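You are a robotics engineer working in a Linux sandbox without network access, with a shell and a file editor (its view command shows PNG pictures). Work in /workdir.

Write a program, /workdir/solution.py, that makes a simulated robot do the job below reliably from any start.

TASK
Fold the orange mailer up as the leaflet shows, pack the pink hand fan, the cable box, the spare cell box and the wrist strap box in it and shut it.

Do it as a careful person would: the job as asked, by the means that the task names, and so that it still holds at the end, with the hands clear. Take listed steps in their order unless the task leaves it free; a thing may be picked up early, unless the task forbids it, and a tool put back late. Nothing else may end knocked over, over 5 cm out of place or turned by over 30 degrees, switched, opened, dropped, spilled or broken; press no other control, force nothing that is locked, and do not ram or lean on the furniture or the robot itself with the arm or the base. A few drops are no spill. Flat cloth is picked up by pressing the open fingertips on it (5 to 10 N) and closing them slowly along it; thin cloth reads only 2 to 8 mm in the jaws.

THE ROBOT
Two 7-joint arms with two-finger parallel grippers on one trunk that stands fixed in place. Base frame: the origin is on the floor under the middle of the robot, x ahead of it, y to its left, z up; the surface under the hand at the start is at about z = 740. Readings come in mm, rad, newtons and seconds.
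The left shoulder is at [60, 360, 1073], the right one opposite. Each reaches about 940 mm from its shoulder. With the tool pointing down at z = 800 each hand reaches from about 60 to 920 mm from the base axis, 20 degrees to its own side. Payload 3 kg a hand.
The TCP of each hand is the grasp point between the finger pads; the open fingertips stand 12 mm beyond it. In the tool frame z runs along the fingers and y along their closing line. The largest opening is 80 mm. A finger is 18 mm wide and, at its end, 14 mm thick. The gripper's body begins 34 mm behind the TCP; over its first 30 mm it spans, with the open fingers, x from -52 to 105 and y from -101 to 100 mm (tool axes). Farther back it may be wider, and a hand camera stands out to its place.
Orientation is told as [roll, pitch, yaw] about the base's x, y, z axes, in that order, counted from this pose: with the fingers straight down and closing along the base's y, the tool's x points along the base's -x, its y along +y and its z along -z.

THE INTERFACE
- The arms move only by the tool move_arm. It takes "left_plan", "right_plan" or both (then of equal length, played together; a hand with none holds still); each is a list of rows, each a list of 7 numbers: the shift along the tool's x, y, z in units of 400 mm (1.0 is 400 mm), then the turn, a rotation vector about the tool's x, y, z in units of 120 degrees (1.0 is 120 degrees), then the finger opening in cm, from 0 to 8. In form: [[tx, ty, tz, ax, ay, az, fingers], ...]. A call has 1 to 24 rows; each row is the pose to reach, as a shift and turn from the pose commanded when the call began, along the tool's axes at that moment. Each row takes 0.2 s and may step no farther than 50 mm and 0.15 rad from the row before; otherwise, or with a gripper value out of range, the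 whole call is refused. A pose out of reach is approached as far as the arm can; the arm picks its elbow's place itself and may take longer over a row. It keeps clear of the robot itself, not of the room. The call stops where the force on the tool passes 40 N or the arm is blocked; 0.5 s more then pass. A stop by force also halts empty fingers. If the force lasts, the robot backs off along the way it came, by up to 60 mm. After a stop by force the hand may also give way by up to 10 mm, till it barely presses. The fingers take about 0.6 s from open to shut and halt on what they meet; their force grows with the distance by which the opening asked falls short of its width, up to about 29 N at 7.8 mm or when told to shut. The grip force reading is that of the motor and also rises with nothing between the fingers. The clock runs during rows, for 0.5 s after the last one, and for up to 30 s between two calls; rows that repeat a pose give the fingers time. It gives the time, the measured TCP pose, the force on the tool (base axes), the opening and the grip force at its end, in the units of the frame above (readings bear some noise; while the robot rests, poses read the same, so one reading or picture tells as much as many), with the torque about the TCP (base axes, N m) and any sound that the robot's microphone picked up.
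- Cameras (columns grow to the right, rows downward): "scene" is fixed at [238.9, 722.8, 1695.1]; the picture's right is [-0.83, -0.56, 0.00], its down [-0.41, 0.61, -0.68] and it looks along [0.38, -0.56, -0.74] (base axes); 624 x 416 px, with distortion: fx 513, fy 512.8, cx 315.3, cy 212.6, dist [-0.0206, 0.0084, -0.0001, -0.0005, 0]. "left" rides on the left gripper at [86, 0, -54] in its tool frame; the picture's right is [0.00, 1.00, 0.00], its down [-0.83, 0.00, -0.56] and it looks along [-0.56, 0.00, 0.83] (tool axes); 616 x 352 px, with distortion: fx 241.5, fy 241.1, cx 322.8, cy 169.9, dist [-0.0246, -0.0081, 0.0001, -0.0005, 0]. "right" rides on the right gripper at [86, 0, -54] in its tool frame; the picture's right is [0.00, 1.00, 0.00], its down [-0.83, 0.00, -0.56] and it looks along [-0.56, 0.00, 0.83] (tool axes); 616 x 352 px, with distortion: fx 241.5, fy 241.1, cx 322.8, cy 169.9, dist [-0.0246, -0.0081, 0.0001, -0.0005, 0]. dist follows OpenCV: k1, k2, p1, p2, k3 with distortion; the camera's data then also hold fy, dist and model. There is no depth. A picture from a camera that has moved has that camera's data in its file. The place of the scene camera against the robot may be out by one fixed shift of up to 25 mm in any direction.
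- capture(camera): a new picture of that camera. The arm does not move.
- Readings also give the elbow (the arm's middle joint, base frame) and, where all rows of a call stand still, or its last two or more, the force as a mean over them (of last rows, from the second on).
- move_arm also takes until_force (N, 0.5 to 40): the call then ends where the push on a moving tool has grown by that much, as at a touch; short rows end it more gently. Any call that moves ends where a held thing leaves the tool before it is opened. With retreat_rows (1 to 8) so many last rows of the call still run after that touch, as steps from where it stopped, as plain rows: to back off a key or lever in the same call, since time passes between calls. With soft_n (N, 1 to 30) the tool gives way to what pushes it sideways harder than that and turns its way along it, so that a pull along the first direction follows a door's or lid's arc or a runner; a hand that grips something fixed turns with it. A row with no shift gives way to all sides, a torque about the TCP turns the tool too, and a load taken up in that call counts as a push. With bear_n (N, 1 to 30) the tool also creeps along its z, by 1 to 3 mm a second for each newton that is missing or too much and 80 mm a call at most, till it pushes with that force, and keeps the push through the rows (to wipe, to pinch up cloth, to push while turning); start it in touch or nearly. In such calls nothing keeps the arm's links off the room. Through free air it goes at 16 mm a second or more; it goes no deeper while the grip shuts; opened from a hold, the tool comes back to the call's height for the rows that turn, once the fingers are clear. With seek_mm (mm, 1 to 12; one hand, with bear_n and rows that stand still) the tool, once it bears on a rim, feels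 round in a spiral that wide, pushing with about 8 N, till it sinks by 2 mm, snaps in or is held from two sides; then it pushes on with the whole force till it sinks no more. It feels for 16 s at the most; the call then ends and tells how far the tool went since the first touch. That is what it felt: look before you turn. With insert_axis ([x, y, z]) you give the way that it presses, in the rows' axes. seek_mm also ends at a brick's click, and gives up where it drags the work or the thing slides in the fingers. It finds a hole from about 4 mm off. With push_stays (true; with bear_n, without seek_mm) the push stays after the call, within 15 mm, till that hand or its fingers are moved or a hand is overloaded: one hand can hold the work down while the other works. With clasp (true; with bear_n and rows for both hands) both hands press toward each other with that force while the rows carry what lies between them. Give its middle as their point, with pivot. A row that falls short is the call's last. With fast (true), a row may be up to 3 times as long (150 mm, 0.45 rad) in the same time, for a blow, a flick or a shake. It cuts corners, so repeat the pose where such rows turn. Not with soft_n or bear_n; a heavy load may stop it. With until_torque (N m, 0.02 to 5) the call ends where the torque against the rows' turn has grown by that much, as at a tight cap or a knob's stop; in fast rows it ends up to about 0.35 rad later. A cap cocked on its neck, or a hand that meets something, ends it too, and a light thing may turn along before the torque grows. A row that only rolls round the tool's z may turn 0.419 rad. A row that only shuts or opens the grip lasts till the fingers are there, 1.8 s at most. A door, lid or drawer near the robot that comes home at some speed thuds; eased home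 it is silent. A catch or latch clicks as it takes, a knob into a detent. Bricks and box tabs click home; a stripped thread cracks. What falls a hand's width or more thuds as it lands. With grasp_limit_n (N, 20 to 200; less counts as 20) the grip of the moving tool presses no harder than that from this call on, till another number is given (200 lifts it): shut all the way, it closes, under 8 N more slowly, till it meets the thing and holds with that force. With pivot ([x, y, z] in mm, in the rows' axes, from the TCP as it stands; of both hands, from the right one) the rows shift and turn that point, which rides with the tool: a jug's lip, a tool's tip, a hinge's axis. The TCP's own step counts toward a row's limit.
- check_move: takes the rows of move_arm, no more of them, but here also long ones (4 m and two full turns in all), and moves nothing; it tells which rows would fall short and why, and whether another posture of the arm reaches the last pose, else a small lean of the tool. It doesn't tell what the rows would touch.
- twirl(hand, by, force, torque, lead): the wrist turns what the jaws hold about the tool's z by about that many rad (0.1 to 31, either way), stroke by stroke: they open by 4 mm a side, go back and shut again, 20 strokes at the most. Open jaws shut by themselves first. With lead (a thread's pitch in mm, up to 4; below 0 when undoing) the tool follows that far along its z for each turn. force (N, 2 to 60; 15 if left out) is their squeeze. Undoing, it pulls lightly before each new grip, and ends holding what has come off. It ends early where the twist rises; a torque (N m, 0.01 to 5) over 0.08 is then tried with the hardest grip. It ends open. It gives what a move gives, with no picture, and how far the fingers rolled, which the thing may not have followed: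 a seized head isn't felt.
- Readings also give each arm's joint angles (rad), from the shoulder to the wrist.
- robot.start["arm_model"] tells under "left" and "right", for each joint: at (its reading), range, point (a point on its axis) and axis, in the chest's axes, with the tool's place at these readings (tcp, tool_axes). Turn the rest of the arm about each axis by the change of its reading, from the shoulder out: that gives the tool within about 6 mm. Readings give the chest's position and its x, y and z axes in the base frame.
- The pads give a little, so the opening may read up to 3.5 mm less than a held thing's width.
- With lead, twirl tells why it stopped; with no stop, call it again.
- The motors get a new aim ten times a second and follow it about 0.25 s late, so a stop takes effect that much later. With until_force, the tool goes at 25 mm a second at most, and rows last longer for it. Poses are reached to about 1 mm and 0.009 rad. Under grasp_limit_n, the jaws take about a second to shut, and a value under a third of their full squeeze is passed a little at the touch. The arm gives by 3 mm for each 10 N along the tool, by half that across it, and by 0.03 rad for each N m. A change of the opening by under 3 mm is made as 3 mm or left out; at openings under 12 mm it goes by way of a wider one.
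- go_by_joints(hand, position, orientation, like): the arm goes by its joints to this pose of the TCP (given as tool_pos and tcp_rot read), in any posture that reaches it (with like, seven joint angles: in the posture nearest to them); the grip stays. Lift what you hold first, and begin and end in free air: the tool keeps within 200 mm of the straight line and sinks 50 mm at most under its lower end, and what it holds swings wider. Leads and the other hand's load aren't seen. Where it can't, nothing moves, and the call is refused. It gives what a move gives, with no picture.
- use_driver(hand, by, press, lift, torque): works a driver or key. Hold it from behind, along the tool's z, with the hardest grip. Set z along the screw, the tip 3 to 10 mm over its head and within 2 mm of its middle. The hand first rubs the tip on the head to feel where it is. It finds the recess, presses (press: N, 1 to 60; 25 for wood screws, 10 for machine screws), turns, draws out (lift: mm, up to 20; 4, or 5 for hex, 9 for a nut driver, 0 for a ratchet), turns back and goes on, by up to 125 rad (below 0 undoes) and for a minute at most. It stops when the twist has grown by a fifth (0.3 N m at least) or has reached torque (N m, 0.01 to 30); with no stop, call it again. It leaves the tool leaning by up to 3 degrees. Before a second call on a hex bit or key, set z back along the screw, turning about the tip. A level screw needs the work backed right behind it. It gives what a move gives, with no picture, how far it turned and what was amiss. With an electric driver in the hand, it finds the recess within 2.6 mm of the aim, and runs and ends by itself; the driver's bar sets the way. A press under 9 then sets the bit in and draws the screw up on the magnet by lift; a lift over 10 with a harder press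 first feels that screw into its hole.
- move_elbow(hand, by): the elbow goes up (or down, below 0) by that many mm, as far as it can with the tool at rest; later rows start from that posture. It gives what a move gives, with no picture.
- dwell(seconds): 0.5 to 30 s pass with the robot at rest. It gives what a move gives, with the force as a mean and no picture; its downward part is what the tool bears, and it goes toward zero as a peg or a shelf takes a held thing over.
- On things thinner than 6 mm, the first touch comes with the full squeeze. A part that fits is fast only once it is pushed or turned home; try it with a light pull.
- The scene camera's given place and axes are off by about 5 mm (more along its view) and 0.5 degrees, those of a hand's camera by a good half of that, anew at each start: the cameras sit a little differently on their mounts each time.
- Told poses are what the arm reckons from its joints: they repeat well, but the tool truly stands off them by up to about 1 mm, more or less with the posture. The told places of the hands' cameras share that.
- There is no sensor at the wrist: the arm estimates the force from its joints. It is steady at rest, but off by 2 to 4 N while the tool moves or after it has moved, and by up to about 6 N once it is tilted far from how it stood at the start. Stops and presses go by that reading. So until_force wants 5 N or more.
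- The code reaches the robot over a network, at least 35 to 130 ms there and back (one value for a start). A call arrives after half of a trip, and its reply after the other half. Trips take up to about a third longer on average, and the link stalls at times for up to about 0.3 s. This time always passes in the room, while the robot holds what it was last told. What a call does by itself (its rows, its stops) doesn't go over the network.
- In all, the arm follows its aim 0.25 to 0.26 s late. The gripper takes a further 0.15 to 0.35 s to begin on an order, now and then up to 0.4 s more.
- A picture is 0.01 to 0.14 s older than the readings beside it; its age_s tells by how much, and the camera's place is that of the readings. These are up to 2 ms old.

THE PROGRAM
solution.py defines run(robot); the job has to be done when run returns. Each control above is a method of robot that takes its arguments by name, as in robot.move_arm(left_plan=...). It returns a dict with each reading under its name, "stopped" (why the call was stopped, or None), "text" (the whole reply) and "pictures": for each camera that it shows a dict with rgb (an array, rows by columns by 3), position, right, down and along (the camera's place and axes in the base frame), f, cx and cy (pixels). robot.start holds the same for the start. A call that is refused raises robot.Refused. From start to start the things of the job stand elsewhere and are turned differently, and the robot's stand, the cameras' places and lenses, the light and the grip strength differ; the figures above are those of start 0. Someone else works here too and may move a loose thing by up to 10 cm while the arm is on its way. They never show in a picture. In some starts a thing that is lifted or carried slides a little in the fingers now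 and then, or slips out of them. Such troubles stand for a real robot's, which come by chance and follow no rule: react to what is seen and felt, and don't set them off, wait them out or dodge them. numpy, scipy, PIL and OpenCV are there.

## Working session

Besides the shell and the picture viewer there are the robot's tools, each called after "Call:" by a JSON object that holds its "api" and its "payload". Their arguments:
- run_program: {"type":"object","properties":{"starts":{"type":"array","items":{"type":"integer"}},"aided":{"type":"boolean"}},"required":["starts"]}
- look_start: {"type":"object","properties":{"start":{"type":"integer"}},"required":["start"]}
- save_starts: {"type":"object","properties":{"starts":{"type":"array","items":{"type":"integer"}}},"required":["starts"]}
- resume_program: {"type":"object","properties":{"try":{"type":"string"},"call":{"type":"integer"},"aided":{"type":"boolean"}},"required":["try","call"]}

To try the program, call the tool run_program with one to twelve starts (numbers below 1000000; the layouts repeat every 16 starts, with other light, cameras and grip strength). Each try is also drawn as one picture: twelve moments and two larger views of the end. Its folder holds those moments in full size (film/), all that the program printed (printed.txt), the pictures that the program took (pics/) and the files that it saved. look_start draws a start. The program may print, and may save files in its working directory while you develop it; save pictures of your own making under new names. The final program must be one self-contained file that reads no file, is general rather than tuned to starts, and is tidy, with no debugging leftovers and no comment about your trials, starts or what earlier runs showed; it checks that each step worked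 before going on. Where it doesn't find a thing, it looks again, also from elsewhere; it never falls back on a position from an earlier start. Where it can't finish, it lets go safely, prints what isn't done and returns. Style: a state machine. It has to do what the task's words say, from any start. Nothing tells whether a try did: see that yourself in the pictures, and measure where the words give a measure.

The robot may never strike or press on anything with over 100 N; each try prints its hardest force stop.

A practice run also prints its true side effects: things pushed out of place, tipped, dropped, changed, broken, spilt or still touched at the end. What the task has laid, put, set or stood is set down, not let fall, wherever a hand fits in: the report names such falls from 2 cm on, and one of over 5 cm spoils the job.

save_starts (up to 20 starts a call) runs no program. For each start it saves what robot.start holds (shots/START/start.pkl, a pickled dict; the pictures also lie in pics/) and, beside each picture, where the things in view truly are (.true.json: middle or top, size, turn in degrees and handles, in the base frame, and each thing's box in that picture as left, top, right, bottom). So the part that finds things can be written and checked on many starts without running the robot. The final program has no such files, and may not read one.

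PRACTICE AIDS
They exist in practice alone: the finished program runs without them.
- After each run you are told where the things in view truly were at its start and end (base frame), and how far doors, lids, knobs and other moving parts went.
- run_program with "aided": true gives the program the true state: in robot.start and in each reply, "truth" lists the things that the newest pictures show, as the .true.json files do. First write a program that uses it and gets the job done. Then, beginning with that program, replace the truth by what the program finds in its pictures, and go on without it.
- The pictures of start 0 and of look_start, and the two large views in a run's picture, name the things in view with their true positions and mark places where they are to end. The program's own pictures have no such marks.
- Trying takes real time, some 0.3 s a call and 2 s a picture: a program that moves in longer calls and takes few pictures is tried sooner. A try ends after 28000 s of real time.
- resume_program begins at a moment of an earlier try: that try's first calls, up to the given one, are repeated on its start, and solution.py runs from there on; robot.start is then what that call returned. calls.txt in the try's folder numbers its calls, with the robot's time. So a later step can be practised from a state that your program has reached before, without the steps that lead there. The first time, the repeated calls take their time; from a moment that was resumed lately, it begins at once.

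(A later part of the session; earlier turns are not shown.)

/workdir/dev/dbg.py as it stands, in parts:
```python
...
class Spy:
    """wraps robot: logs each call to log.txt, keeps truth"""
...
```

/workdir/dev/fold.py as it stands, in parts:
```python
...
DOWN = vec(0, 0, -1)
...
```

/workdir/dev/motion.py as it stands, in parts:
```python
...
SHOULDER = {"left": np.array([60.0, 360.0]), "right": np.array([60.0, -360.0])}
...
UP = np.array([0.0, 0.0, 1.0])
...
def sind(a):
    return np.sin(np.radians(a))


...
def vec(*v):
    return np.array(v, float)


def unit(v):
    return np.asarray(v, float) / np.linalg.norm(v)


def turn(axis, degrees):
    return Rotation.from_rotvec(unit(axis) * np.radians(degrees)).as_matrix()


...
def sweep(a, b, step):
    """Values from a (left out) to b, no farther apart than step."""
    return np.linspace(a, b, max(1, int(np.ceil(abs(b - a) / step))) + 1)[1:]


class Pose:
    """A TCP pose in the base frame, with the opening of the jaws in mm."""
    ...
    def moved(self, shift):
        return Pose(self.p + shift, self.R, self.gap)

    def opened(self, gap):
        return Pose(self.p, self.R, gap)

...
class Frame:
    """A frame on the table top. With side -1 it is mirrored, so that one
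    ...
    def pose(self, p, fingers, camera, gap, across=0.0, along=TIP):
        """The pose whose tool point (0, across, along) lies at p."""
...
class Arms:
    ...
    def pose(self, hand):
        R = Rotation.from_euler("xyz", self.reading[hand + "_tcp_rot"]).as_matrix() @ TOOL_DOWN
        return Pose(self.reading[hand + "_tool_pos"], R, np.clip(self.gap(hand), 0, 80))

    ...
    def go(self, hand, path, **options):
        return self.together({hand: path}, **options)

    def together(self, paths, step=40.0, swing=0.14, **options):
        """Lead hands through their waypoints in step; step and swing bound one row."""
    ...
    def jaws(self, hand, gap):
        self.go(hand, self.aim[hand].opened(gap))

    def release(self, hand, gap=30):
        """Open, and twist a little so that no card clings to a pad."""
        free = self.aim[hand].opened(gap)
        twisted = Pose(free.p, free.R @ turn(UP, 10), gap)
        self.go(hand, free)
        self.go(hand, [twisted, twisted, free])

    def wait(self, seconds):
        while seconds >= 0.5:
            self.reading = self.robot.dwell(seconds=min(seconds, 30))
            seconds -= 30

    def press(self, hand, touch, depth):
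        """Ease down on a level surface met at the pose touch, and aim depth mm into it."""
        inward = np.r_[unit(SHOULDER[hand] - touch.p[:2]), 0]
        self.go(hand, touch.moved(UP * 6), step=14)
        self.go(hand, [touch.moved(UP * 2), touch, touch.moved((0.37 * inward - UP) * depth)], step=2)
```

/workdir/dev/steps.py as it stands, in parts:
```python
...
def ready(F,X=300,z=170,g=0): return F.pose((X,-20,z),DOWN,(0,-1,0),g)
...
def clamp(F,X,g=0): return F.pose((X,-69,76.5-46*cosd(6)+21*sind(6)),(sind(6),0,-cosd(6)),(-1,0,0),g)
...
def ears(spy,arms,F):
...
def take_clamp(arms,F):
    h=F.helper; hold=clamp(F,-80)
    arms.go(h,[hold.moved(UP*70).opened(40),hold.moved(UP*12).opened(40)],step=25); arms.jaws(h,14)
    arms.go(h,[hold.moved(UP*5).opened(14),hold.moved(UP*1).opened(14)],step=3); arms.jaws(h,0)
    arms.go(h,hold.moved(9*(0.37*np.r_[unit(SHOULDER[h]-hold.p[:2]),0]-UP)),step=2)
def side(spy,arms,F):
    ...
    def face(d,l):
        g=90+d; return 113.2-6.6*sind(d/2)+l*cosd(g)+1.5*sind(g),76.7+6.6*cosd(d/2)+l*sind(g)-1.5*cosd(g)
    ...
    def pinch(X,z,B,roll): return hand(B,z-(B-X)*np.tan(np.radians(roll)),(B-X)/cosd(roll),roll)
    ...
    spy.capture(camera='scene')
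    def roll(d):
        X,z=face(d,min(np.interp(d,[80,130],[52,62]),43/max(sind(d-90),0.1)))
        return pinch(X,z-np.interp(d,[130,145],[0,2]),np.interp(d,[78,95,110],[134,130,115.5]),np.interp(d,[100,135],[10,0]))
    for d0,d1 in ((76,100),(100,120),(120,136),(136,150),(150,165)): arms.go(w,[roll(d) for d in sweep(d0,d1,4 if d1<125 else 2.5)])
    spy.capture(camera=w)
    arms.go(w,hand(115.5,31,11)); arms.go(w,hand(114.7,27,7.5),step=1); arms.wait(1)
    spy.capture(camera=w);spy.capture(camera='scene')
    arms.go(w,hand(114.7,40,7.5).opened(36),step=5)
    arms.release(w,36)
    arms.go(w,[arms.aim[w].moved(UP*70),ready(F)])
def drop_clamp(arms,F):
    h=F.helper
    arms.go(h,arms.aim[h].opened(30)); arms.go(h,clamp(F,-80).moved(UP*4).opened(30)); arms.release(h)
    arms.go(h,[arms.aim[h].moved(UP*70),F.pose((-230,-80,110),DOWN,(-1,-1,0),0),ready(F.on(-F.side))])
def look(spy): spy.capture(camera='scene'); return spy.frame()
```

```bash
cd /workdir; dev/l 200 | sed -n '14,$p' | cut -c1-200
```

```text
14  r[203.2,0.5,127.4]F[1,1,0]g50 Rfe=86 Rout=50
15  l[-81.2,-69.5,43.5]F[2,1,18]g3 r[203.1,0.2,127.3]F[1,1,0]g50 Rout=51
16  r[298.8,1.2,52.5]F[-1,-1,-1]g50 Rfe=82 Rout=22
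18  r[249.7,-0.0,56.9]F[0,0,0]g80 Rout=21
19  r[179.9,-0.6,113.4]F[1,0,0]g63 Rfe=86 Rout=44
21  r[130.8,-0.9,141.7]F[0,0,-1]g45 B=78 Rbe=84 Rfe=88 Rout=68
23  r[80.2,-1.4,146.0]F[2,2,0]g45 M[503,10,741]-90t0 Rbe=90 Rfe=90 Rout=90
24  cap Rin=7
25  r[65.3,-1.0,127.9]F[2,2,1]g34 Rbe=92 Rin=14
26  r[56.2,-1.1,114.7]F[0,0,2]g34 Rbe=95 HH6:wrist/body
27  r[51.7,-1.3,100.7]F[0,-1,5]g34 Rbe=98 Rin=20 HH2:wrist/body
28  r[68.5,-1.0,97.1]F[-1,1,2]g0 B=79
29  r[98.3,-1.4,105.2]F[-1,1,2]g78 M[503,9,741]-90t0 Rbe=88 Rin=18 Rout=84
31  r[90.8,-0.4,78.7]F[-2,0,4]g74 M[502,9,741]-90t0 Rbe=94 Rin=41 Rout=87
32  r[87.3,-1.4,61.1]F[-2,0,2]g62 M[503,9,741]-90t0 B=80 Rbe=89 Rin=64
33  r[90.3,-0.2,48.8]F[-2,1,2]g50 M[502,9,741]-90t0 Rbe=90 Rin=79 Rout=89
34  r[99.5,-0.9,48.2]F[-1,2,0]g34 M[503,10,741]-90t0 B=82 Rbe=89 Rin=94 !stopped in row 6 (right hand): the held thing left the tool; the commanded pose is now the measured one
35  l[-80.8,-69.2,43.4]F[0,-4,17]g3 r[99.5,-0.9,48.2]F[1,1,6]g34 
36  r[104.7,-0.4,48.3]F[-3,1,0]g22 M[503,9,741]-90t0 Rin=107 !stopped in row 6 (right hand): the held thing left the tool; the commanded pose is now the measured one
37  l[-81.4,-69.0,43.4]F[7,-1,18]g3 r[105.2,-0.2,48.2]F[-2,3,6]g22 B=82
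38  cap Rtop=59
39  r[108.4,-0.7,47.9]F[-6,-1,12]g13 Rin=113 Rout=90 Rtop=62
40  r[110.0,-0.7,47.6]F[-4,-2,23]g9 B=83 Rin=116 Rtop=64
41  l[-81.6,-69.0,43.6]F[5,0,17]g3 r[110.0,-0.6,47.3]F[-4,-2,23]g9 Rin=113 Rtop=67
44  r[111.4,-0.6,51.7]F[-3,0,1]g36 Rin=102 Rtop=61
45  r[112.4,-0.6,51.7]F[-3,0,1]g36 M[503,10,741]-90t0 Rin=103 Rtop=60
46  r[112.8,-0.1,51.9]F[-2,1,-1]g36 Rin=106 Rtop=58
47  r[301.3,-21.4,182.0]F[-1,1,0]g0 M[504,10,741]-90t0 Rfe=87 Rtop=36
49  l[-81.3,-68.9,43.4]F[0,0,-1]g30 M[503,10,741]-90t0 F=85 Rfe=83
50  l[-82.0,-67.9,48.4]F[-1,0,0]g30 
51  l[-82.0,-67.9,48.4]F[0,0,0]g30 
52  l[-82.4,-67.8,48.5]F[0,1,0]g30 
53  l[-301.5,-19.3,181.1]F[-1,0,-1]g0 Rin=66 Rout=50
54  cap Rbe=81
55  r[81.8,-68.4,57.2]F[-2,0,1]g40 Rbe=80 Rfe=82 Rin=74 Rout=45 Rtop=39
56  r[81.9,-68.4,57.2]F[-1,0,1]g14 
57  r[79.6,-68.3,52.5]F[-2,2,18]g14 Rbe=83 Rin=80 Rout=46 Rtop=37
58  r[80.1,-68.5,52.4]F[-2,2,15]g3 F=90 Rfe=87
59  r[80.0,-70.2,52.3]F[0,-2,2]g3 M[504,10,741]-90t0 F=88 Rfe=85 !stops so far: 1,the hardest at 42 N  !stopped in row 6 (right hand): the force on the tool passed its limit at 42 N (the readings are 
```

```bash
cd /workdir; cat >> dev/dbg.py <<'E'
import pickle,os
class DArms(Arms):
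    """keeps the aims per call so that a try can be resumed at any moment"""
    def __init__(s,spy,tr=None,call=0):
        super().__init__(spy); s.base=call; s.hist={}
        f=f'/workdir/runs/{tr}/aims.pkl'
        if tr and os.path.exists(f):
            s.hist={k:v for k,v in pickle.load(open(f,'rb')).items() if k<=call}
            if s.hist: s.aim={h:Pose(*v) for h,v in s.hist[max(s.hist)].items()}
    def _play(s,rows,options):
        r=super()._play(rows,options)
        s.hist[s.base+s.robot.n]={h:(a.p,a.R,a.gap) for h,a in s.aim.items()}
        pickle.dump(s.hist,open('aims.pkl','wb'))
        return r
E
cat > solution.py <<'E'
import sys
sys.path.insert(0,'/workdir/dev')
from steps import *
def run(robot):
    spy=Spy(robot); arms=DArms(spy,None,130)
    F=Frame(504,9,-90)
    def hand(X,z,gap,roll=0,pitch=5,Y=0):
        Q=turn((1,0,0),pitch)@turn((0,1,0),roll)
        return F.pose(vec(X,Y,z)-Q@vec(gap/2,0,0),Q@DOWN,Q@vec(0,-1,0),gap)
    hold=clamp(F,-80)
    arms.aim={'right':hand(114.7,27,7.5),'left':hold.moved(9*(0.37*np.r_[unit(SHOULDER['left']-hold.p[:2]),0]-UP))}
    try:
        arms.go('right',hand(114.7,34,7.5),step=3)
        drop_clamp(arms,F)
        P=lambda Y,z,X=-60: F.pose((X,Y,z),DOWN,(0,-1,0),0)
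        arms.go('left',[P(0,320,-260),P(150,320,-70),P(150,255,-70)])
        arms.go('left',P(55,255,-70),step=15)
        spy.capture(camera='scene')
        for z in (31,28,25):
            arms.go('right',hand(114.7,z,7.5),step=1); arms.wait(0.5)
        spy.capture(camera='right')
        arms.go('right',hand(114.7,25,7.5).opened(12)); arms.wait(1)
        arms.go('right',hand(114.7,25,7.5).opened(0)); arms.wait(1)
        spy.capture(camera='right')
        arms.go('right',hand(114.7,38,7.5).opened(36),step=4)
        arms.release('right',36)
        arms.together({'right':[arms.aim['right'].moved(UP*80),ready(F)],'left':[P(120,320,-70),P(0,320,-260)]})
        look(spy)
    except StepFailed as e: print(e)
E
```

```text
(no output)
```

Call:
{"api": "resume_program", "payload": {"try": "042_start1", "call": 130, "aided": true}}

```text
start 1: the program ran to its end; ended at 316 s after 26 calls; force stops 0; side effects: none; picture: runs/043_start1/film.png
truly, at the start (base frame, mm): orange mailer middle [543.0, -7.0, 741.0], turned -86.0 degrees; pink hand fan middle [473.0, 368.0, 765.0], turned 31.0 degrees; orange mailer inside top [547.0, -7.0, 743.0], turned -86.0 degrees; cable box middle [439.0, -328.0, 750.0], turned -8.0 degrees; spare cell box middle [602.0, -362.0, 752.0], turned 18.0 degrees; wrist strap box middle [810.0, -205.0, 749.0], turned 50.0 degrees; orange mailer left outer wall middle [534.0, 144.0, 741.0], turned to 0.0 degrees (shut 90.0, open 0.0); orange mailer left back ear middle [639.0, 141.0, 741.0], turned to 0.0 degrees (shut 90.0, open 0.0); orange mailer left wall top middle [531.0, 185.0, 741.0], turned to 0.0 degrees (shut 90.0, open 0.0); orange mailer left inner wall middle [529.0, 225.0, 741.0], turned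 to 0.0 degrees (shut 90.0, open 0.0); orange mailer left front ear middle [429.0, 128.0, 741.0], turned to -0.0 degrees (shut 90.0, open 0.0); orange mailer left lid wing middle [747.0, 136.0, 741.0], turned to 0.0 degrees (shut 90.0, open 0.0); orange mailer back wall middle [649.0, 0.0, 741.0], turned to -0.0 degrees (shut 90.0, open 0.0); orange mailer front wall middle [437.0, -13.0, 741.0], turned to 0.0 degrees (shut 90.0, open 0.0); orange mailer lid middle [754.0, 6.0, 741.0], turned to -0.0 degrees (shut 90.0, open 0.0); orange mailer right inner wall middle [557.0, -239.0, 741.0], turned to 0.0 degrees (shut 90.0, open 0.0)
truly, at the end (base frame, mm): orange mailer middle [501.0, 7.0, 741.0], turned -90.0 degrees; pink hand fan middle [473.0, 368.0, 765.0], turned 31.0 degrees; orange mailer inside top [505.0, 7.0, 743.0], turned -90.0 degrees; cable box middle [439.0, -328.0, 750.0], turned -8.0 degrees; spare cell box middle [602.0, -362.0, 752.0], turned 18.0 degrees; wrist strap box middle [810.0, -205.0, 749.0], turned 50.0 degrees; orange mailer right lid wing middle [569.0, -123.0, 885.0], turned to -0.5 degrees (shut 90.0, open 0.0); orange mailer right wall top middle [502.0, -103.0, 817.0], turned to 79.9 degrees (shut 90.0, open 0.0); orange mailer right outer wall middle [502.0, -106.0, 779.0], turned to 89.7 degrees (shut 90.0, open 0.0); orange mailer left lid wing middle [568.0, 138.0, 885.0], turned to -2.5 degrees (shut 90.0, open 0.0); orange mailer right front ear middle [464.0, -103.0, 778.0], turned to 89.6 degrees (shut 90.0, open 0.0); orange mailer right inner wall middle [502.0, -99.0, 781.0], turned to 99.4 degrees (shut 90.0, open 0.0); orange mailer right back ear middle [539.0, -103.0, 777.0], turned to 89.6 degrees (shut 90.0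, open 0.0); orange mailer tuck flap middle [562.0, 8.0, 985.0], turned to 5.0 degrees (shut 90.0, open 0.0); orange mailer lid middle [568.0, 8.0, 884.0], turned to 1.2 degrees (shut 90.0, open 0.0); orange mailer left back ear middle [575.0, 148.0, 778.0], turned to -10.6 degrees (shut 90.0, open 0.0)
truly, parts that move: orange mailer left outer wall turns from 90 (shut) to 0 (open) degrees: 0 at the start, 0 to 0.2 on the way, 0.1 at the end; orange mailer left back ear turns from 90 (shut) to 0 (open) degrees: 0 at the start, -10.6 to 0 on the way, -10.6 at the end; orange mailer left wall top turns from 90 (shut) to 0 (open) degrees: 0 at the start, 0 to 0.5 on the way, 0.4 at the end; orange mailer left inner wall turns from 90 (shut) to 0 (open) degrees: 0 at the start, 0 to 0 on the way, 0 at the end; orange mailer left front ear turns from 90 (shut) to 0 (open) degrees: -0 at the start, -6.1 to -0 on the way, -6.1 at the end; orange mailer left lid wing turns from 90 (shut) to 0 (open) degrees: 0 at the start, -2.5 to 0 on the way, -2.5 at the end; orange mailer back wall turns from 90 (shut) to 0 (open) degrees: -0 at the start, -0 to 91 on the way, 90.5 at the end; orange mailer front wall turns from 90 (shut) to 0 (open) degrees: 0 at the start, 0 to 89.8 on the way, 89.2 at the end
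```

```bash
cd /workdir; dev/l 200 | cut -c1-200
```

```text
runs/043_start1
0  l[-81.6,-69.0,43.5]F[5,0,17]g3 r[110.0,-0.5,47.2]F[-4,-2,23]g9 M[503,9,741]-90t0 B=84 F=90 Lfe=-6 Rbe=90 Rfe=90 Rin=113 Rout=90 Rtop=67
1  r[110.1,0.2,47.2]F[-8,1,5]g9 M[502,9,741]-90t0 
2  l[-82.1,-68.2,43.5]F[-1,0,0]g30 M[502,8,741]-90t0 
3  l[-82.7,-67.3,48.5]F[0,0,0]g30 
4  l[-82.7,-67.0,48.4]F[0,0,0]g30 
5  l[-83.7,-67.2,48.6]F[0,0,-1]g30 M[502,7,741]-90t0 
6  l[-303.2,-19.2,180.9]F[0,1,0]g0 
7  l[-73.6,151.8,266.6]F[-1,0,0]g0 Lw=-2 tuck=4
8  l[-73.2,57.4,266.6]F[0,1,-2]g0 B=91 tuck=5
10  r[110.0,0.5,47.2]F[2,-1,13]g9 
11  l[-73.2,57.5,266.8]F[0,1,-2]g0 r[110.0,0.5,47.2]F[1,0,10]g9 
12  r[109.9,0.5,47.1]F[3,-2,20]g9 Rin=112 Rtop=68
13  l[-73.2,57.3,266.9]F[0,1,-2]g0 r[109.9,0.5,47.1]F[3,-2,20]g9 
14  r[109.9,0.4,46.2]F[4,-3,27]g9 Rin=104 Rtop=76
15  l[-73.2,57.2,266.9]F[0,1,-2]g0 r[110.0,0.5,45.9]F[4,-3,26]g9 Rin=101 Rtop=79
17  r[110.1,1.3,45.9]F[-1,1,0]g12 M[501,7,741]-90t0 Rin=100 !heard: click,click
18  l[-73.2,58.7,266.6]F[0,0,-2]g0 r[110.1,1.3,45.9]F[-1,1,0]g12 
19  r[110.1,1.3,45.9]F[-1,1,0]g9 Rtop=80
20  l[-73.2,58.7,266.7]F[0,0,-2]g0 r[110.1,1.3,45.9]F[-1,1,0]g9 
22  r[109.4,0.8,49.5]F[-1,0,-2]g36 
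23  r[109.4,1.0,49.5]F[-1,0,-2]g36 
24  r[108.9,1.1,49.9]F[0,0,1]g36 
25  l[-263.1,2.6,330.7]F[0,1,-1]g0 r[298.7,-18.5,182.5]F[-2,1,0]g0 Lbe=-11 lid=1
```

```bash
cd /workdir
python3 - <<'E'
s=open('dev/steps.py').read()
a=s.index("    def roll(d):"); b=s.index("    arms.release(w,36)")
s=s[:a]+'''    def roll(d):
        X,z=face(d,min(np.interp(d,[80,130],[52,62]),43/max(sind(d-90),0.1)))
        return pinch(X,z-np.interp(d,[130,145],[0,4]),np.interp(d,[78,95,110],[134,130,115.5]),np.interp(d,[100,135],[10,0]))
    for d0,d1 in ((76,136),(136,150),(150,165)): arms.go(w,[roll(d) for d in sweep(d0,d1,4 if d1<140 else 2.5)])
    arms.go(w,hand(115,28,14)); arms.go(w,hand(115,24.5,14),step=1); arms.wait(1)
    spy.capture(camera=w);spy.capture(camera='scene')
    arms.go(w,[hand(114,24.5,8)]*3); arms.wait(1)
    arms.go(w,[hand(114,24.5,8).opened(13)]*3); arms.wait(1)
    spy.capture(camera=w);spy.capture(camera='scene')
    arms.go(w,hand(114.7,40,7.5).opened(36),step=5)
'''+s[b:]
open('dev/steps.py','w').write(s)
E
cat > solution.py <<'E'
import sys
sys.path.insert(0,'/workdir/dev')
from steps import *
def run(robot):
    spy=Spy(robot); arms=DArms(spy,None,89)
    try:
        for sd in (1,-1):
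            take_clamp(arms,look(spy).on(sd))
            if sd<0: ears(spy,arms,look(spy).on(sd))
            side(spy,arms,look(spy).on(sd))
            drop_clamp(arms,look(spy).on(sd))
            look(spy)
            if spy.A['Rout']<85: break
    except StepFailed as e: print(e)
E
```

```text
(no output)
```

Call:
{"api": "resume_program", "payload": {"try": "041_start1", "call": 89, "aided": true}}

```text
start 1: the program ran to its end; ended at 295 s after 54 calls; force stops 0; side effects: none; picture: runs/044_start1/film.png
truly, at the start (base frame, mm): orange mailer middle [543.0, -7.0, 741.0], turned -86.0 degrees; pink hand fan middle [473.0, 368.0, 765.0], turned 31.0 degrees; orange mailer inside top [547.0, -7.0, 743.0], turned -86.0 degrees; cable box middle [439.0, -328.0, 750.0], turned -8.0 degrees; spare cell box middle [602.0, -362.0, 752.0], turned 18.0 degrees; wrist strap box middle [810.0, -205.0, 749.0], turned 50.0 degrees; orange mailer left outer wall middle [534.0, 144.0, 741.0], turned to 0.0 degrees (shut 90.0, open 0.0); orange mailer left back ear middle [639.0, 141.0, 741.0], turned to 0.0 degrees (shut 90.0, open 0.0); orange mailer left wall top middle [531.0, 185.0, 741.0], turned to 0.0 degrees (shut 90.0, open 0.0); orange mailer left inner wall middle [529.0, 225.0, 741.0], turned to 0.0 degrees (shut 90.0, open 0.0); orange mailer left front ear middle [429.0, 128.0, 741.0], turned to -0.0 degrees (shut 90.0, open 0.0); orange mailer left lid wing middle [747.0, 136.0, 741.0], turned to 0.0 degrees (shut 90.0, open 0.0); orange mailer back wall middle [649.0, 0.0, 741.0], turned to -0.0 degrees (shut 90.0, open 0.0); orange mailer front wall middle [437.0, -13.0, 741.0], turned to 0.0 degrees (shut 90.0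, open 0.0); orange mailer lid middle [754.0, 6.0, 741.0], turned to -0.0 degrees (shut 90.0, open 0.0); orange mailer right inner wall middle [557.0, -239.0, 741.0], turned to 0.0 degrees (shut 90.0, open 0.0)
truly, at the end (base frame, mm): orange mailer middle [502.0, 9.0, 741.0], turned -90.0 degrees; pink hand fan middle [473.0, 368.0, 765.0], turned 31.0 degrees; orange mailer inside top [506.0, 9.0, 743.0], turned -90.0 degrees; cable box middle [439.0, -328.0, 750.0], turned -8.0 degrees; spare cell box middle [602.0, -362.0, 752.0], turned 18.0 degrees; wrist strap box middle [810.0, -205.0, 749.0], turned 50.0 degrees; orange mailer right wall top middle [501.0, -152.0, 802.0], turned to 37.7 degrees (shut 90.0, open 0.0); orange mailer left inner wall middle [504.0, 242.0, 742.0], turned to 0.0 degrees (shut 90.0, open 0.0); orange mailer right inner wall middle [502.0, -119.0, 822.0], turned to 66.3 degrees (shut 90.0, open 0.0); orange mailer right lid wing middle [588.0, -122.0, 884.0], turned to 0.0 degrees (shut 90.0, open 0.0); orange mailer left lid wing middle [590.0, 139.0, 884.0], turned to -2.5 degrees (shut 90.0, open 0.0); orange mailer left wall top middle [503.0, 201.0, 742.0], turned to 0.4 degrees (shut 90.0, open 0.0); orange mailer left front ear middle [428.0, 151.0, 777.0], turned to -6.1 degrees (shut 90.0, open 0.0); orange mailer right outer wall middle [501.0, -128.0, 770.0], turned to 49.7 degrees (shut 90.0, open 0.0); orange mailer left outer wall middle [503.0, 160.0, 742.0], turned to 0.2 degrees (shut 90.0, open 0.0); orange mailer right front ear middle [461.0, -104.0, 780.0], turned to 83.1 degrees (shut 90.0, open 0.0)
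truly, parts that move: orange mailer left outer wall turns from 90 (shut) to 0 (open) degrees: 0 at the start, 0 to 0.2 on the way, 0.2 at the end; orange mailer left back ear turns from 90 (shut) to 0 (open) degrees: 0 at the start, -10.6 to 0 on the way, -10.6 at the end; orange mailer left wall top turns from 90 (shut) to 0 (open) degrees: 0 at the start, 0 to 0.5 on the way, 0.4 at the end; orange mailer left inner wall turns from 90 (shut) to 0 (open) degrees: 0 at the start, 0 to 0 on the way, 0 at the end; orange mailer left front ear turns from 90 (shut) to 0 (open) degrees: -0 at the start, -6.1 to -0 on the way, -6.1 at the end; orange mailer left lid wing turns from 90 (shut) to 0 (open) degrees: 0 at the start, -2.5 to 0 on the way, -2.5 at the end; orange mailer back wall turns from 90 (shut) to 0 (open) degrees: -0 at the start, -0 to 83.7 on the way, 82.8 at the end; orange mailer front wall turns from 90 (shut) to 0 (open) degrees: 0 at the start, 0 to 89.6 on the way, 85.1 at the end
```

```bash
cd /workdir; dev/l 200 | sed -n '26,$p' | cut -c1-200
```

```text
31  r[98.5,0.3,48.5]F[-1,-2,9]g34 Rbe=89 Rin=97
32  r[103.8,0.3,48.3]F[-3,2,11]g23 B=82 Rin=108
33  r[107.0,0.3,48.1]F[-1,-1,20]g16 Rin=113 Rtop=57
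34  r[107.2,0.4,47.9]F[2,-3,29]g16 Rin=112 Rtop=60
35  l[-81.9,-68.9,43.3]F[-1,0,19]g3 r[107.3,0.4,47.7]F[3,-4,29]g15 B=83 Rin=110 Rtop=62
38  r[109.9,-0.6,47.1]F[3,-4,29]g9 M[503,9,741]-90t0 Rin=113 Rtop=67
39  l[-81.9,-69.9,43.3]F[0,0,19]g3 r[109.9,-0.6,47.0]F[2,-4,28]g9 
40  r[109.5,-0.5,47.3]F[-2,0,1]g13 Rin=110 Rtop=66
41  l[-81.9,-68.8,43.3]F[1,-1,20]g3 r[109.5,0.6,47.4]F[-2,1,0]g13 M[502,9,741]-90t0 
43  cap Rin=111
44  r[111.7,-0.3,52.5]F[-2,1,-1]g37 Rin=101 Rtop=61
45  r[111.8,-0.1,52.7]F[-2,1,-1]g37 
46  r[111.3,2.1,52.4]F[-2,2,0]g36 M[502,9,741]-91t0 Rin=103 Rtop=58
47  r[300.9,-18.9,182.3]F[-2,1,1]g0 M[502,9,741]-90t0 Rfe=87 Rtop=38
49  l[-82.1,-68.7,43.1]F[0,0,1]g30 F=85 Rfe=83
50  l[-81.2,-70.0,47.9]F[0,0,-1]g30 
51  l[-81.1,-70.0,48.0]F[1,0,-1]g30 
52  l[-81.0,-70.2,48.0]F[0,1,0]g30 
53  l[-299.9,-20.3,181.8]F[0,-1,-2]g0 Rin=66 Rout=50
54  cap Rbe=81
```

```bash
cd /workdir
python3 - <<'E'
s=open('dev/steps.py').read()
a=s.index("    arms.go(w,hand(115,28,14))"); b=s.index("def drop_clamp")
s=s[:a]+'''    arms.go(w,hand(114.7,31,7.5),step=2); arms.jaws(w,7.5)
    P=lambda Y,z,X=-70: F.pose((X,Y,z),DOWN,(0,-1,0),0)
    if F.side>0:
        drop_clamp(arms,F)
        arms.go(h,[P(0,340,-260),P(130,340,-200),P(130,255)])
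        arms.go(h,P(60,255),step=15)
    for k in range(3):
        arms.go(w,hand(114.7,25,7.5),step=1); arms.wait(0.5)
        spy.capture(camera=w)
        arms.jaws(w,12)
        arms.go(w,hand(114.7,26,7.5).opened(12),step=1); arms.wait(0.5)
        spy.capture(camera=w)
        if spy.A[S+'top']>84: break
    arms.go(w,hand(114.7,40,7.5).opened(36),step=5)
    arms.release(w,36)
    if F.side>0: arms.together({w:[arms.aim[w].moved(UP*70),ready(F)],h:[P(120,340),P(0,340,-260),ready(F.on(-1))]})
    else:
        arms.go(w,[arms.aim[w].moved(UP*70),ready(F)]); drop_clamp(arms,F)
'''+s[b:]
open('dev/steps.py','w').write(s)
E
cat > solution.py <<'E'
import sys
sys.path.insert(0,'/workdir/dev')
from steps import *
def run(robot):
    spy=Spy(robot); arms=DArms(spy,None,89)
    try:
        for sd in (1,-1):
            take_clamp(arms,look(spy).on(sd))
            if sd<0: ears(spy,arms,look(spy).on(sd))
            side(spy,arms,look(spy).on(sd))
            look(spy)
            if spy.A['Rout']<85: break
    except StepFailed as e: print(e)
E
```

```text
(no output)
```

Call:
{"api": "resume_program", "payload": {"try": "041_start1", "call": 89, "aided": true}}

```text
start 1: the program ran to its end; ended at 444 s after 142 calls; force stops 0; side effects: none; picture: runs/045_start1/film.png
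truly, at the start (base frame, mm): orange mailer middle [543.0, -7.0, 741.0], turned -86.0 degrees; pink hand fan middle [473.0, 368.0, 765.0], turned 31.0 degrees; orange mailer inside top [547.0, -7.0, 743.0], turned -86.0 degrees; cable box middle [439.0, -328.0, 750.0], turned -8.0 degrees; spare cell box middle [602.0, -362.0, 752.0], turned 18.0 degrees; wrist strap box middle [810.0, -205.0, 749.0], turned 50.0 degrees; orange mailer left outer wall middle [534.0, 144.0, 741.0], turned to 0.0 degrees (shut 90.0, open 0.0); orange mailer left back ear middle [639.0, 141.0, 741.0], turned to 0.0 degrees (shut 90.0, open 0.0); orange mailer left wall top middle [531.0, 185.0, 741.0], turned to 0.0 degrees (shut 90.0, open 0.0); orange mailer left inner wall middle [529.0, 225.0, 741.0], turned to 0.0 degrees (shut 90.0, open 0.0); orange mailer left front ear middle [429.0, 128.0, 741.0], turned to -0.0 degrees (shut 90.0, open 0.0); orange mailer left lid wing middle [747.0, 136.0, 741.0], turned to 0.0 degrees (shut 90.0, open 0.0); orange mailer back wall middle [649.0, 0.0, 741.0], turned to -0.0 degrees (shut 90.0, open 0.0); orange mailer front wall middle [437.0, -13.0, 741.0], turned to 0.0 degrees (shut 90.0, open 0.0); orange mailer lid middle [754.0, 6.0, 741.0], turned to -0.0 degrees (shut 90.0, open 0.0); orange mailer right inner wall middle [557.0, -239.0, 741.0], turned to 0.0 degrees (shut 90.0, open 0.0)
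truly, at the end (base frame, mm): orange mailer middle [497.0, -17.0, 741.0], turned -88.0 degrees; pink hand fan middle [474.0, 367.0, 765.0], turned 34.0 degrees; cable box middle [439.0, -328.0, 750.0], turned -8.0 degrees; spare cell box middle [602.0, -362.0, 752.0], turned 18.0 degrees; wrist strap box middle [810.0, -205.0, 749.0], turned 50.0 degrees; orange mailer right wall top middle [503.0, -177.0, 803.0], turned to 41.3 degrees (shut 90.0, open 0.0); orange mailer right lid wing middle [576.0, -144.0, 885.0], turned to 0.0 degrees (shut 90.0, open 0.0); orange mailer right inner wall middle [502.0, -141.0, 817.0], turned to 71.1 degrees (shut 90.0, open 0.0); orange mailer left lid wing middle [566.0, 117.0, 885.0], turned to -2.9 degrees (shut 90.0, open 0.0); orange mailer right outer wall middle [502.0, -154.0, 771.0], turned to 51.0 degrees (shut 90.0, open 0.0); orange mailer right front ear middle [463.0, -130.0, 778.0], turned to 86.7 degrees (shut 90.0, open 0.0); orange mailer left wall top middle [492.0, 93.0, 817.0], turned to 89.7 degrees (shut 90.0, open 0.0); orange mailer right back ear middle [540.0, -127.0, 779.0], turned to 85.7 degrees (shut 90.0, open 0.0); orange mailer left outer wall middle [492.0, 97.0, 779.0], turned to 89.6 degrees (shut 90.0, open 0.0); orange mailer left back ear middle [531.0, 95.0, 779.0], turned to 89.6 degrees (shut 90.0, open 0.0); orange mailer left inner wall middle [492.0, 90.0, 780.0], turned to 89.7 degrees (shut 90.0, open 0.0)
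truly, parts that move: orange mailer left outer wall turns from 90 (shut) to 0 (open) degrees: 0 at the start, 0 to 90.3 on the way, 89.6 at the end; orange mailer left back ear turns from 90 (shut) to 0 (open) degrees: 0 at the start, -10.6 to 135.1 on the way, 89.6 at the end; orange mailer left wall top turns from 90 (shut) to 0 (open) degrees: 0 at the start, 0 to 99.4 on the way, 89.7 at the end; orange mailer left inner wall turns from 90 (shut) to 0 (open) degrees: 0 at the start, 0 to 109.3 on the way, 89.7 at the end; orange mailer left front ear turns from 90 (shut) to 0 (open) degrees: -0 at the start, -6.1 to 140.3 on the way, 89.6 at the end; orange mailer left lid wing turns from 90 (shut) to 0 (open) degrees: 0 at the start, -2.9 to 0 on the way, -2.9 at the end; orange mailer back wall turns from 90 (shut) to 0 (open) degrees: -0 at the start, -0 to 91.1 on the way, 87.9 at the end; orange mailer front wall turns from 90 (shut) to 0 (open) degrees: 0 at the start, 0 to 90 on the way, 89.2 at the end
```

```bash
cd /workdir; dev/l 200 | sed -n '28,$p' | cut -c1-200
```

```text
33  l[-81.3,-68.1,43.4]F[4,-2,16]g3 r[98.1,0.9,48.4]F[0,2,11]g35 M[502,9,741]-90t0 B=82 Rbe=92 Rin=95 Rout=90 Rtop=55
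34  r[104.5,0.9,48.1]F[0,5,13]g23 Rbe=90 Rin=105 Rtop=58
35  r[110.2,0.8,47.5]F[-3,4,10]g9 B=83 Rin=117 Rtop=62
36  r[110.4,0.8,47.5]F[-3,4,11]g9 
37  l[-81.4,-68.4,43.4]F[1,0,0]g30 
38  l[-82.1,-68.2,49.0]F[0,0,0]g30 
39  l[-81.9,-68.1,49.1]F[0,0,0]g30 
40  l[-81.9,-68.5,48.8]F[-1,0,-1]g30 
41  l[-300.7,-19.9,182.0]F[0,0,-1]g0 
42  l[-70.0,130.8,267.0]F[0,0,0]g0 tuck=4
43  l[-69.7,60.7,267.6]F[0,1,1]g0 B=89 tuck=7
44  r[110.4,0.7,47.3]F[2,-1,28]g9 B=91 Rin=116 Rtop=64
45  l[-69.9,60.6,267.4]F[0,1,0]g0 r[110.4,0.7,47.3]F[2,-1,28]g9 
47  r[108.5,0.9,47.5]F[-2,1,0]g12 M[502,7,741]-90t0 F=88 Rin=114 Rtop=62
48  r[108.5,1.0,46.7]F[1,1,22]g13 Rin=104 Rtop=71
49  l[-71.9,60.7,267.3]F[1,1,1]g0 r[108.5,1.0,46.7]F[2,0,25]g13 
51  r[109.2,0.7,46.8]F[3,0,27]g12 Rin=106 Rtop=70
52  l[-71.9,60.7,267.3]F[1,1,0]g0 r[109.2,0.7,46.8]F[3,0,27]g12 
54  r[110.3,0.6,47.0]F[-1,0,0]g10 M[502,8,741]-90t0 F=87 Rin=111 Rtop=69
55  r[108.0,0.5,46.6]F[3,0,24]g13 M[502,6,741]-90t0 Rin=104 Rtop=71
56  l[-72.9,60.7,267.3]F[0,0,0]g0 r[108.1,0.6,46.6]F[3,0,25]g13 
58  r[108.3,0.6,46.6]F[5,-1,28]g13 Rin=104
59  l[-72.8,60.6,267.3]F[0,1,0]g0 r[108.4,0.6,46.7]F[5,-1,28]g12 
61  r[110.4,1.7,46.9]F[-1,0,0]g10 M[501,8,741]-90t0 Rin=110 Rtop=68
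62  r[108.1,1.8,46.6]F[2,1,22]g14 M[501,6,741]-90t0 Rin=102 Rtop=72
63  l[-72.9,61.7,267.3]F[0,0,0]g0 r[108.0,1.8,46.6]F[3,0,22]g14 
65  r[104.8,1.5,51.3]F[-1,1,-1]g36 M[500,3,741]-90t0 Rin=88 Rtop=68
66  r[104.8,1.6,51.3]F[-1,1,0]g36 
67  r[104.3,2.0,51.9]F[-1,0,0]g36 M[500,2,741]-90t0 Rin=87
68  l[-308.2,-17.2,181.5]F[0,0,-1]g0 r[292.2,-17.6,181.9]F[-2,1,0]g0 M[500,1,741]-90t0 Rtop=66
69  cap Rin=71
71  r[80.3,-70.1,56.4]F[0,1,1]g40 M[500,0,741]-90t0 Rin=87
72  r[80.3,-70.0,56.7]F[0,1,1]g14 
73  r[78.0,-70.5,45.8]F[-2,1,1]g14 M[500,-1,741]-89t0 Rin=92
74  r[78.2,-69.1,45.9]F[-1,1,2]g3 M[500,-2,741]-90t0 F=90 Rin=94 Rout=88 Rtop=62
75  r[78.5,-69.9,45.7]F[-3,4,26]g3 F=89
77 ear l[-174.3,47.8,52.7]F[1,0,1]g80 M[502,-4,741]-91t0 Rin=95 Rtop=61
78  l[-66.8,20.0,55.3]F[-2,0,-1]g20 Lbe=135
79  l[-66.8,19.8,55.4]F[-2,0,-1]g20 r[77.9,-70.7,45.4]F[-1,5,27]g3 
80  l[-111.9,5.8,54.0]F[0,-1,0]g44 Lbe=78
81  l[-112.7,5.7,98.6]F[-1,0,-1]g44 
83 ear l[-161.9,-73.9,53.8]F[-1,-1,0]g36 
84  l[-65.4,-27.8,56.0]F[-1,2,-1]g20 M[501,-4,741]-91t0 Lfe=140 HH5:body/block
85  l[-65.8,-28.0,55.8]F[-1,1,0]g20 r[77.9,-69.8,45.3]F[-1,4,27]g3 
86  l[-119.9,-18.7,53.8]F[0,-1,0]g27 Lfe=82
87  l[-120.3,-18.3,98.8]F[-1,1,-1]g27 
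89  l[-301.1,-26.4,181.6]F[1,2,0]g0 
91  l[-287.4,0.6,52.5]F[0,0,0]g50 
92 side l[-287.2,0.1,18.0]F[0,0,0]g50 
93  l[-287.4,0.6,12.1]F[0,-1,6]g50 
94  l[-281.7,0.5,12.3]F[-8,0,0]g50 
95  l[-279.1,0.2,20.0]F[-11,-1,5]g50 Lin=6 Ltop=6
96  l[-202.1,-0.2,126.6]F[-1,-1,0]g50 Lbe=84 Lin=8 Lout=51 Ltop=9 Rin=99 Rtop=57
97  l[-202.2,-0.4,126.7]F[-1,0,0]g50 r[78.1,-70.0,45.3]F[0,4,26]g3 
98  l[-297.4,-0.3,52.2]F[0,0,-2]g50 B=86 Lbe=78 Lin=1 Lout=23 Ltop=1
100  l[-249.2,-0.1,56.8]F[0,-1,0]g80 
101  l[-178.7,-1.4,113.1]F[-2,1,-1]g62 Lbe=82 Lfe=85 Lin=4 Lout=45 Ltop=5
103  l[-130.6,-1.6,141.9]F[-2,-1,1]g46 Lbe=87 Lin=6 Lout=69 Ltop=6
105  l[-78.6,-2.0,145.6]F[-2,-1,-1]g46 Lin=8 Lout=90 Ltop=9
107  l[-63.0,-1.7,127.4]F[-2,-1,2]g34 Lfe=90 Lin=13 Ltop=35 HH14:body/wrist
108  l[-54.2,-1.6,113.9]F[0,1,2]g34 Lbe=90 Ltop=54 HH3:body/wrist
109  l[-49.9,-1.6,99.8]F[-1,-1,3]g34 Lin=12 Ltop=73 HH-0:body/wrist
110  l[-66.7,-1.3,97.2]F[-1,1,2]g0 Lin=8 Ltop=76
111  l[-97.6,-2.1,106.1]F[0,-2,0]g78 Lbe=89 Lin=7 Lout=86 Ltop=70
113  l[-89.7,-1.0,47.6]F[2,3,1]g51 Lbe=90 Lin=35 Lout=90 Ltop=99
114  l[-97.8,-0.3,45.0]F[0,-2,1]g34 M[500,-4,741]-91t0 Lin=51 !stopped in row 6 (left hand): the held thing left the tool; the commanded pose is now the measured one
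115  l[-97.9,0.1,44.7]F[2,-2,0]g34 r[78.1,-68.8,45.1]F[1,1,25]g3 Rtop=56
116  l[-104.0,0.2,44.7]F[2,-2,5]g23 Lin=64 Ltop=98
117  l[-106.4,1.8,45.6]F[10,-1,4]g18 M[500,-4,741]-90t0 Lin=83 Lout=89 Ltop=84
118  l[-106.9,1.7,45.7]F[10,2,2]g18 Lin=86 Ltop=82
119  l[-107.2,1.8,45.7]F[5,-5,20]g17 Lin=88 Ltop=81
120  l[-107.3,1.8,45.7]F[5,-5,20]g17 r[76.8,-70.3,45.0]F[0,2,24]g3 
122  l[-109.2,1.1,47.0]F[-3,-1,0]g13 M[501,-4,741]-90t0 Lin=109 Ltop=69 Rin=100
123  l[-109.7,1.3,46.9]F[-2,-2,22]g12 
124  l[-109.6,1.3,46.9]F[-2,-2,23]g12 r[76.8,-71.3,44.9]F[-2,2,23]g3 
126  l[-110.5,1.6,47.1]F[-5,-3,26]g10 
127  l[-110.5,1.6,47.1]F[-4,-3,26]g10 r[76.8,-71.3,44.8]F[-2,2,23]g3 
129  l[-110.0,2.6,47.2]F[-1,0,-1]g12 M[500,-4,741]-90t0 Lin=102 Ltop=77
130  l[-110.0,3.1,44.8]F[0,0,14]g12 Lin=90 Ltop=90 !heard: click,click
131  l[-110.0,3.2,44.9]F[1,2,15]g12 r[76.8,-70.3,44.8]F[-2,2,23]g3 
133  l[-111.4,2.1,52.0]F[0,0,-1]g36 
134  l[-111.4,2.2,52.2]F[0,0,-1]g36 
135  l[-110.7,2.7,52.1]F[0,0,0]g36 
136  l[-299.3,-13.5,181.8]F[1,1,-1]g0 M[500,-3,741]-90t0 B=88
137  r[74.5,-71.5,44.9]F[-2,-1,2]g30 M[500,-5,741]-89t0 Rin=98
138  r[74.9,-69.8,48.9]F[-2,0,1]g30 M[499,-8,741]-89t0 Rin=97 Rtop=55
139  r[74.9,-69.8,48.8]F[-2,0,1]g30 
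140  r[68.2,-69.0,49.3]F[-1,0,1]g30 M[497,-13,741]-88t0 Rin=94 Rtop=54
141  r[285.5,-30.3,182.2]F[-2,-1,0]g0 M[497,-17,741]-88t0 Rbe=86 Rfe=87 Rin=71 Rout=51 Rtop=41
```

```bash
cd /workdir
cat > solution.py <<'E'
import sys
sys.path.insert(0,'/workdir/dev')
from steps import *
def run(robot):
    spy=Spy(robot); arms=DArms(spy,'044_start1',121)
    F=Frame(503,9,-90); w='right'
    def hand(X,z,gap,roll=0,pitch=5,Y=0):
        Q=turn((1,0,0),pitch)@turn((0,1,0),roll)
        return F.pose(vec(X,Y,z)-Q@vec(gap/2,0,0),Q@DOWN,Q@vec(0,-1,0),gap)
    try:
        arms.go(w,[hand(115,37,14),hand(114.5,37,8.8),hand(114.5,37,8.8),hand(114.5,37,8.8)],step=3)
        for z in (32,29,26): arms.go(w,hand(114.5,z,8.8),step=1)
        for p in (10,0,10,0): arms.go(w,hand(114.5,26+0.38*(p-5),8.8,0,p),swing=0.04)
        spy.capture(camera='right')
    except StepFailed as e: print(e)
E
```

```text
(no output)
```

Call:
{"api": "resume_program", "payload": {"try": "044_start1", "call": 121, "aided": true}}

```text
start 1: the program ran to its end; ended at 280 s after 9 calls; force stops 0; side effects: sample box front is still touched; sample box right side is still touched; sample box right inner is still touched; sample box right roll is still touched; picture: runs/046_start1/film.png
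truly, at the start (base frame, mm): orange mailer middle [543.0, -7.0, 741.0], turned -86.0 degrees; pink hand fan middle [473.0, 368.0, 765.0], turned 31.0 degrees; orange mailer inside top [547.0, -7.0, 743.0], turned -86.0 degrees; cable box middle [439.0, -328.0, 750.0], turned -8.0 degrees; spare cell box middle [602.0, -362.0, 752.0], turned 18.0 degrees; wrist strap box middle [810.0, -205.0, 749.0], turned 50.0 degrees; orange mailer left outer wall middle [534.0, 144.0, 741.0], turned to 0.0 degrees (shut 90.0, open 0.0); orange mailer left back ear middle [639.0, 141.0, 741.0], turned to 0.0 degrees (shut 90.0, open 0.0); orange mailer left wall top middle [531.0, 185.0, 741.0], turned to 0.0 degrees (shut 90.0, open 0.0); orange mailer left inner wall middle [529.0, 225.0, 741.0], turned to 0.0 degrees (shut 90.0, open 0.0); orange mailer left front ear middle [429.0, 128.0, 741.0], turned to -0.0 degrees (shut 90.0, open 0.0); orange mailer left lid wing middle [747.0, 136.0, 741.0], turned to 0.0 degrees (shut 90.0, open 0.0); orange mailer back wall middle [649.0, 0.0, 741.0], turned to -0.0 degrees (shut 90.0, open 0.0); orange mailer front wall middle [437.0, -13.0, 741.0], turned to 0.0 degrees (shut 90.0, open 0.0); orange mailer lid middle [754.0, 6.0, 741.0], turned to -0.0 degrees (shut 90.0, open 0.0); orange mailer right inner wall middle [557.0, -239.0, 741.0], turned to 0.0 degrees (shut 90.0, open 0.0)
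truly, at the end (base frame, mm): orange mailer middle [502.0, 9.0, 741.0], turned -91.0 degrees; pink hand fan middle [473.0, 368.0, 765.0], turned 31.0 degrees; orange mailer inside top [506.0, 9.0, 743.0], turned -91.0 degrees; cable box middle [439.0, -328.0, 750.0], turned -8.0 degrees; spare cell box middle [602.0, -362.0, 752.0], turned 18.0 degrees; wrist strap box middle [810.0, -205.0, 749.0], turned 50.0 degrees; orange mailer right inner wall middle [501.0, -98.0, 780.0], turned to 97.9 degrees (shut 90.0, open 0.0); orange mailer right outer wall middle [501.0, -104.0, 779.0], turned to 90.1 degrees (shut 90.0, open 0.0); orange mailer right wall top middle [501.0, -101.0, 817.0], turned to 82.4 degrees (shut 90.0, open 0.0); orange mailer right back ear middle [540.0, -101.0, 779.0], turned to 89.7 degrees (shut 90.0, open 0.0); orange mailer right front ear middle [463.0, -101.0, 778.0], turned to 89.7 degrees (shut 90.0, open 0.0); orange mailer left front ear middle [430.0, 151.0, 778.0], turned to -6.1 degrees (shut 90.0, open 0.0); orange mailer front wall middle [433.0, 10.0, 779.0], turned to 89.3 degrees (shut 90.0, open 0.0); orange mailer left outer wall middle [503.0, 160.0, 742.0], turned to 0.2 degrees (shut 90.0, open 0.0); orange mailer right lid wing middle [575.0, -122.0, 885.0], turned to 0.0 degrees (shut 90.0, open 0.0); orange mailer back wall middle [573.0, 8.0, 779.0], turned to 87.7 degrees (shut 90.0, open 0.0)
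truly, parts that move: orange mailer left outer wall turns from 90 (shut) to 0 (open) degrees: 0 at the start, 0 to 0.2 on the way, 0.2 at the end; orange mailer left back ear turns from 90 (shut) to 0 (open) degrees: 0 at the start, -10.6 to 0 on the way, -10.6 at the end; orange mailer left wall top turns from 90 (shut) to 0 (open) degrees: 0 at the start, 0 to 0.5 on the way, 0.4 at the end; orange mailer left inner wall turns from 90 (shut) to 0 (open) degrees: 0 at the start, 0 to 0 on the way, 0 at the end; orange mailer left front ear turns from 90 (shut) to 0 (open) degrees: -0 at the start, -6.1 to -0 on the way, -6.1 at the end; orange mailer left lid wing turns from 90 (shut) to 0 (open) degrees: 0 at the start, -2.5 to 0 on the way, -2.5 at the end; orange mailer back wall turns from 90 (shut) to 0 (open) degrees: -0 at the start, -0 to 87.7 on the way, 87.7 at the end; orange mailer front wall turns from 90 (shut) to 0 (open) degrees: 0 at the start, 0 to 89.7 on the way, 89.3 at the end
```

```bash
cd /workdir; dev/l 200 | cut -c1-200
```

```text
runs/046_start1
0  l[-81.8,-68.6,43.3]F[0,0,20]g3 r[103.9,0.1,48.4]F[-3,2,11]g23 M[502,9,741]-90t0 B=82 F=89 Lfe=-6 Rbe=90 Rfe=90 Rin=108 Rout=89 Rtop=54
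1  r[109.8,-0.4,48.8]F[-4,1,-2]g9 Rin=121 Rout=90 Rtop=58
2  r[109.9,-0.1,48.0]F[-3,0,8]g9 B=83 Rin=120 Rtop=60
3  r[109.9,-0.1,47.9]F[1,-4,19]g9 
4  r[109.9,-0.1,47.7]F[2,-3,23]g9 Rin=117 Rtop=63
5  r[110.3,1.1,48.2]F[-2,6,20]g9 Rin=111 Rtop=69
6  r[110.0,-0.1,45.5]F[3,-6,24]g9 Rin=108 Rtop=73
7  r[110.2,2.4,47.4]F[0,10,19]g9 M[502,9,741]-90t1 B=87 Rin=98 Rtop=82 !heard: click,click
8  r[110.0,2.9,44.5]F[2,-4,24]g10 M[502,9,741]-91t0 
```

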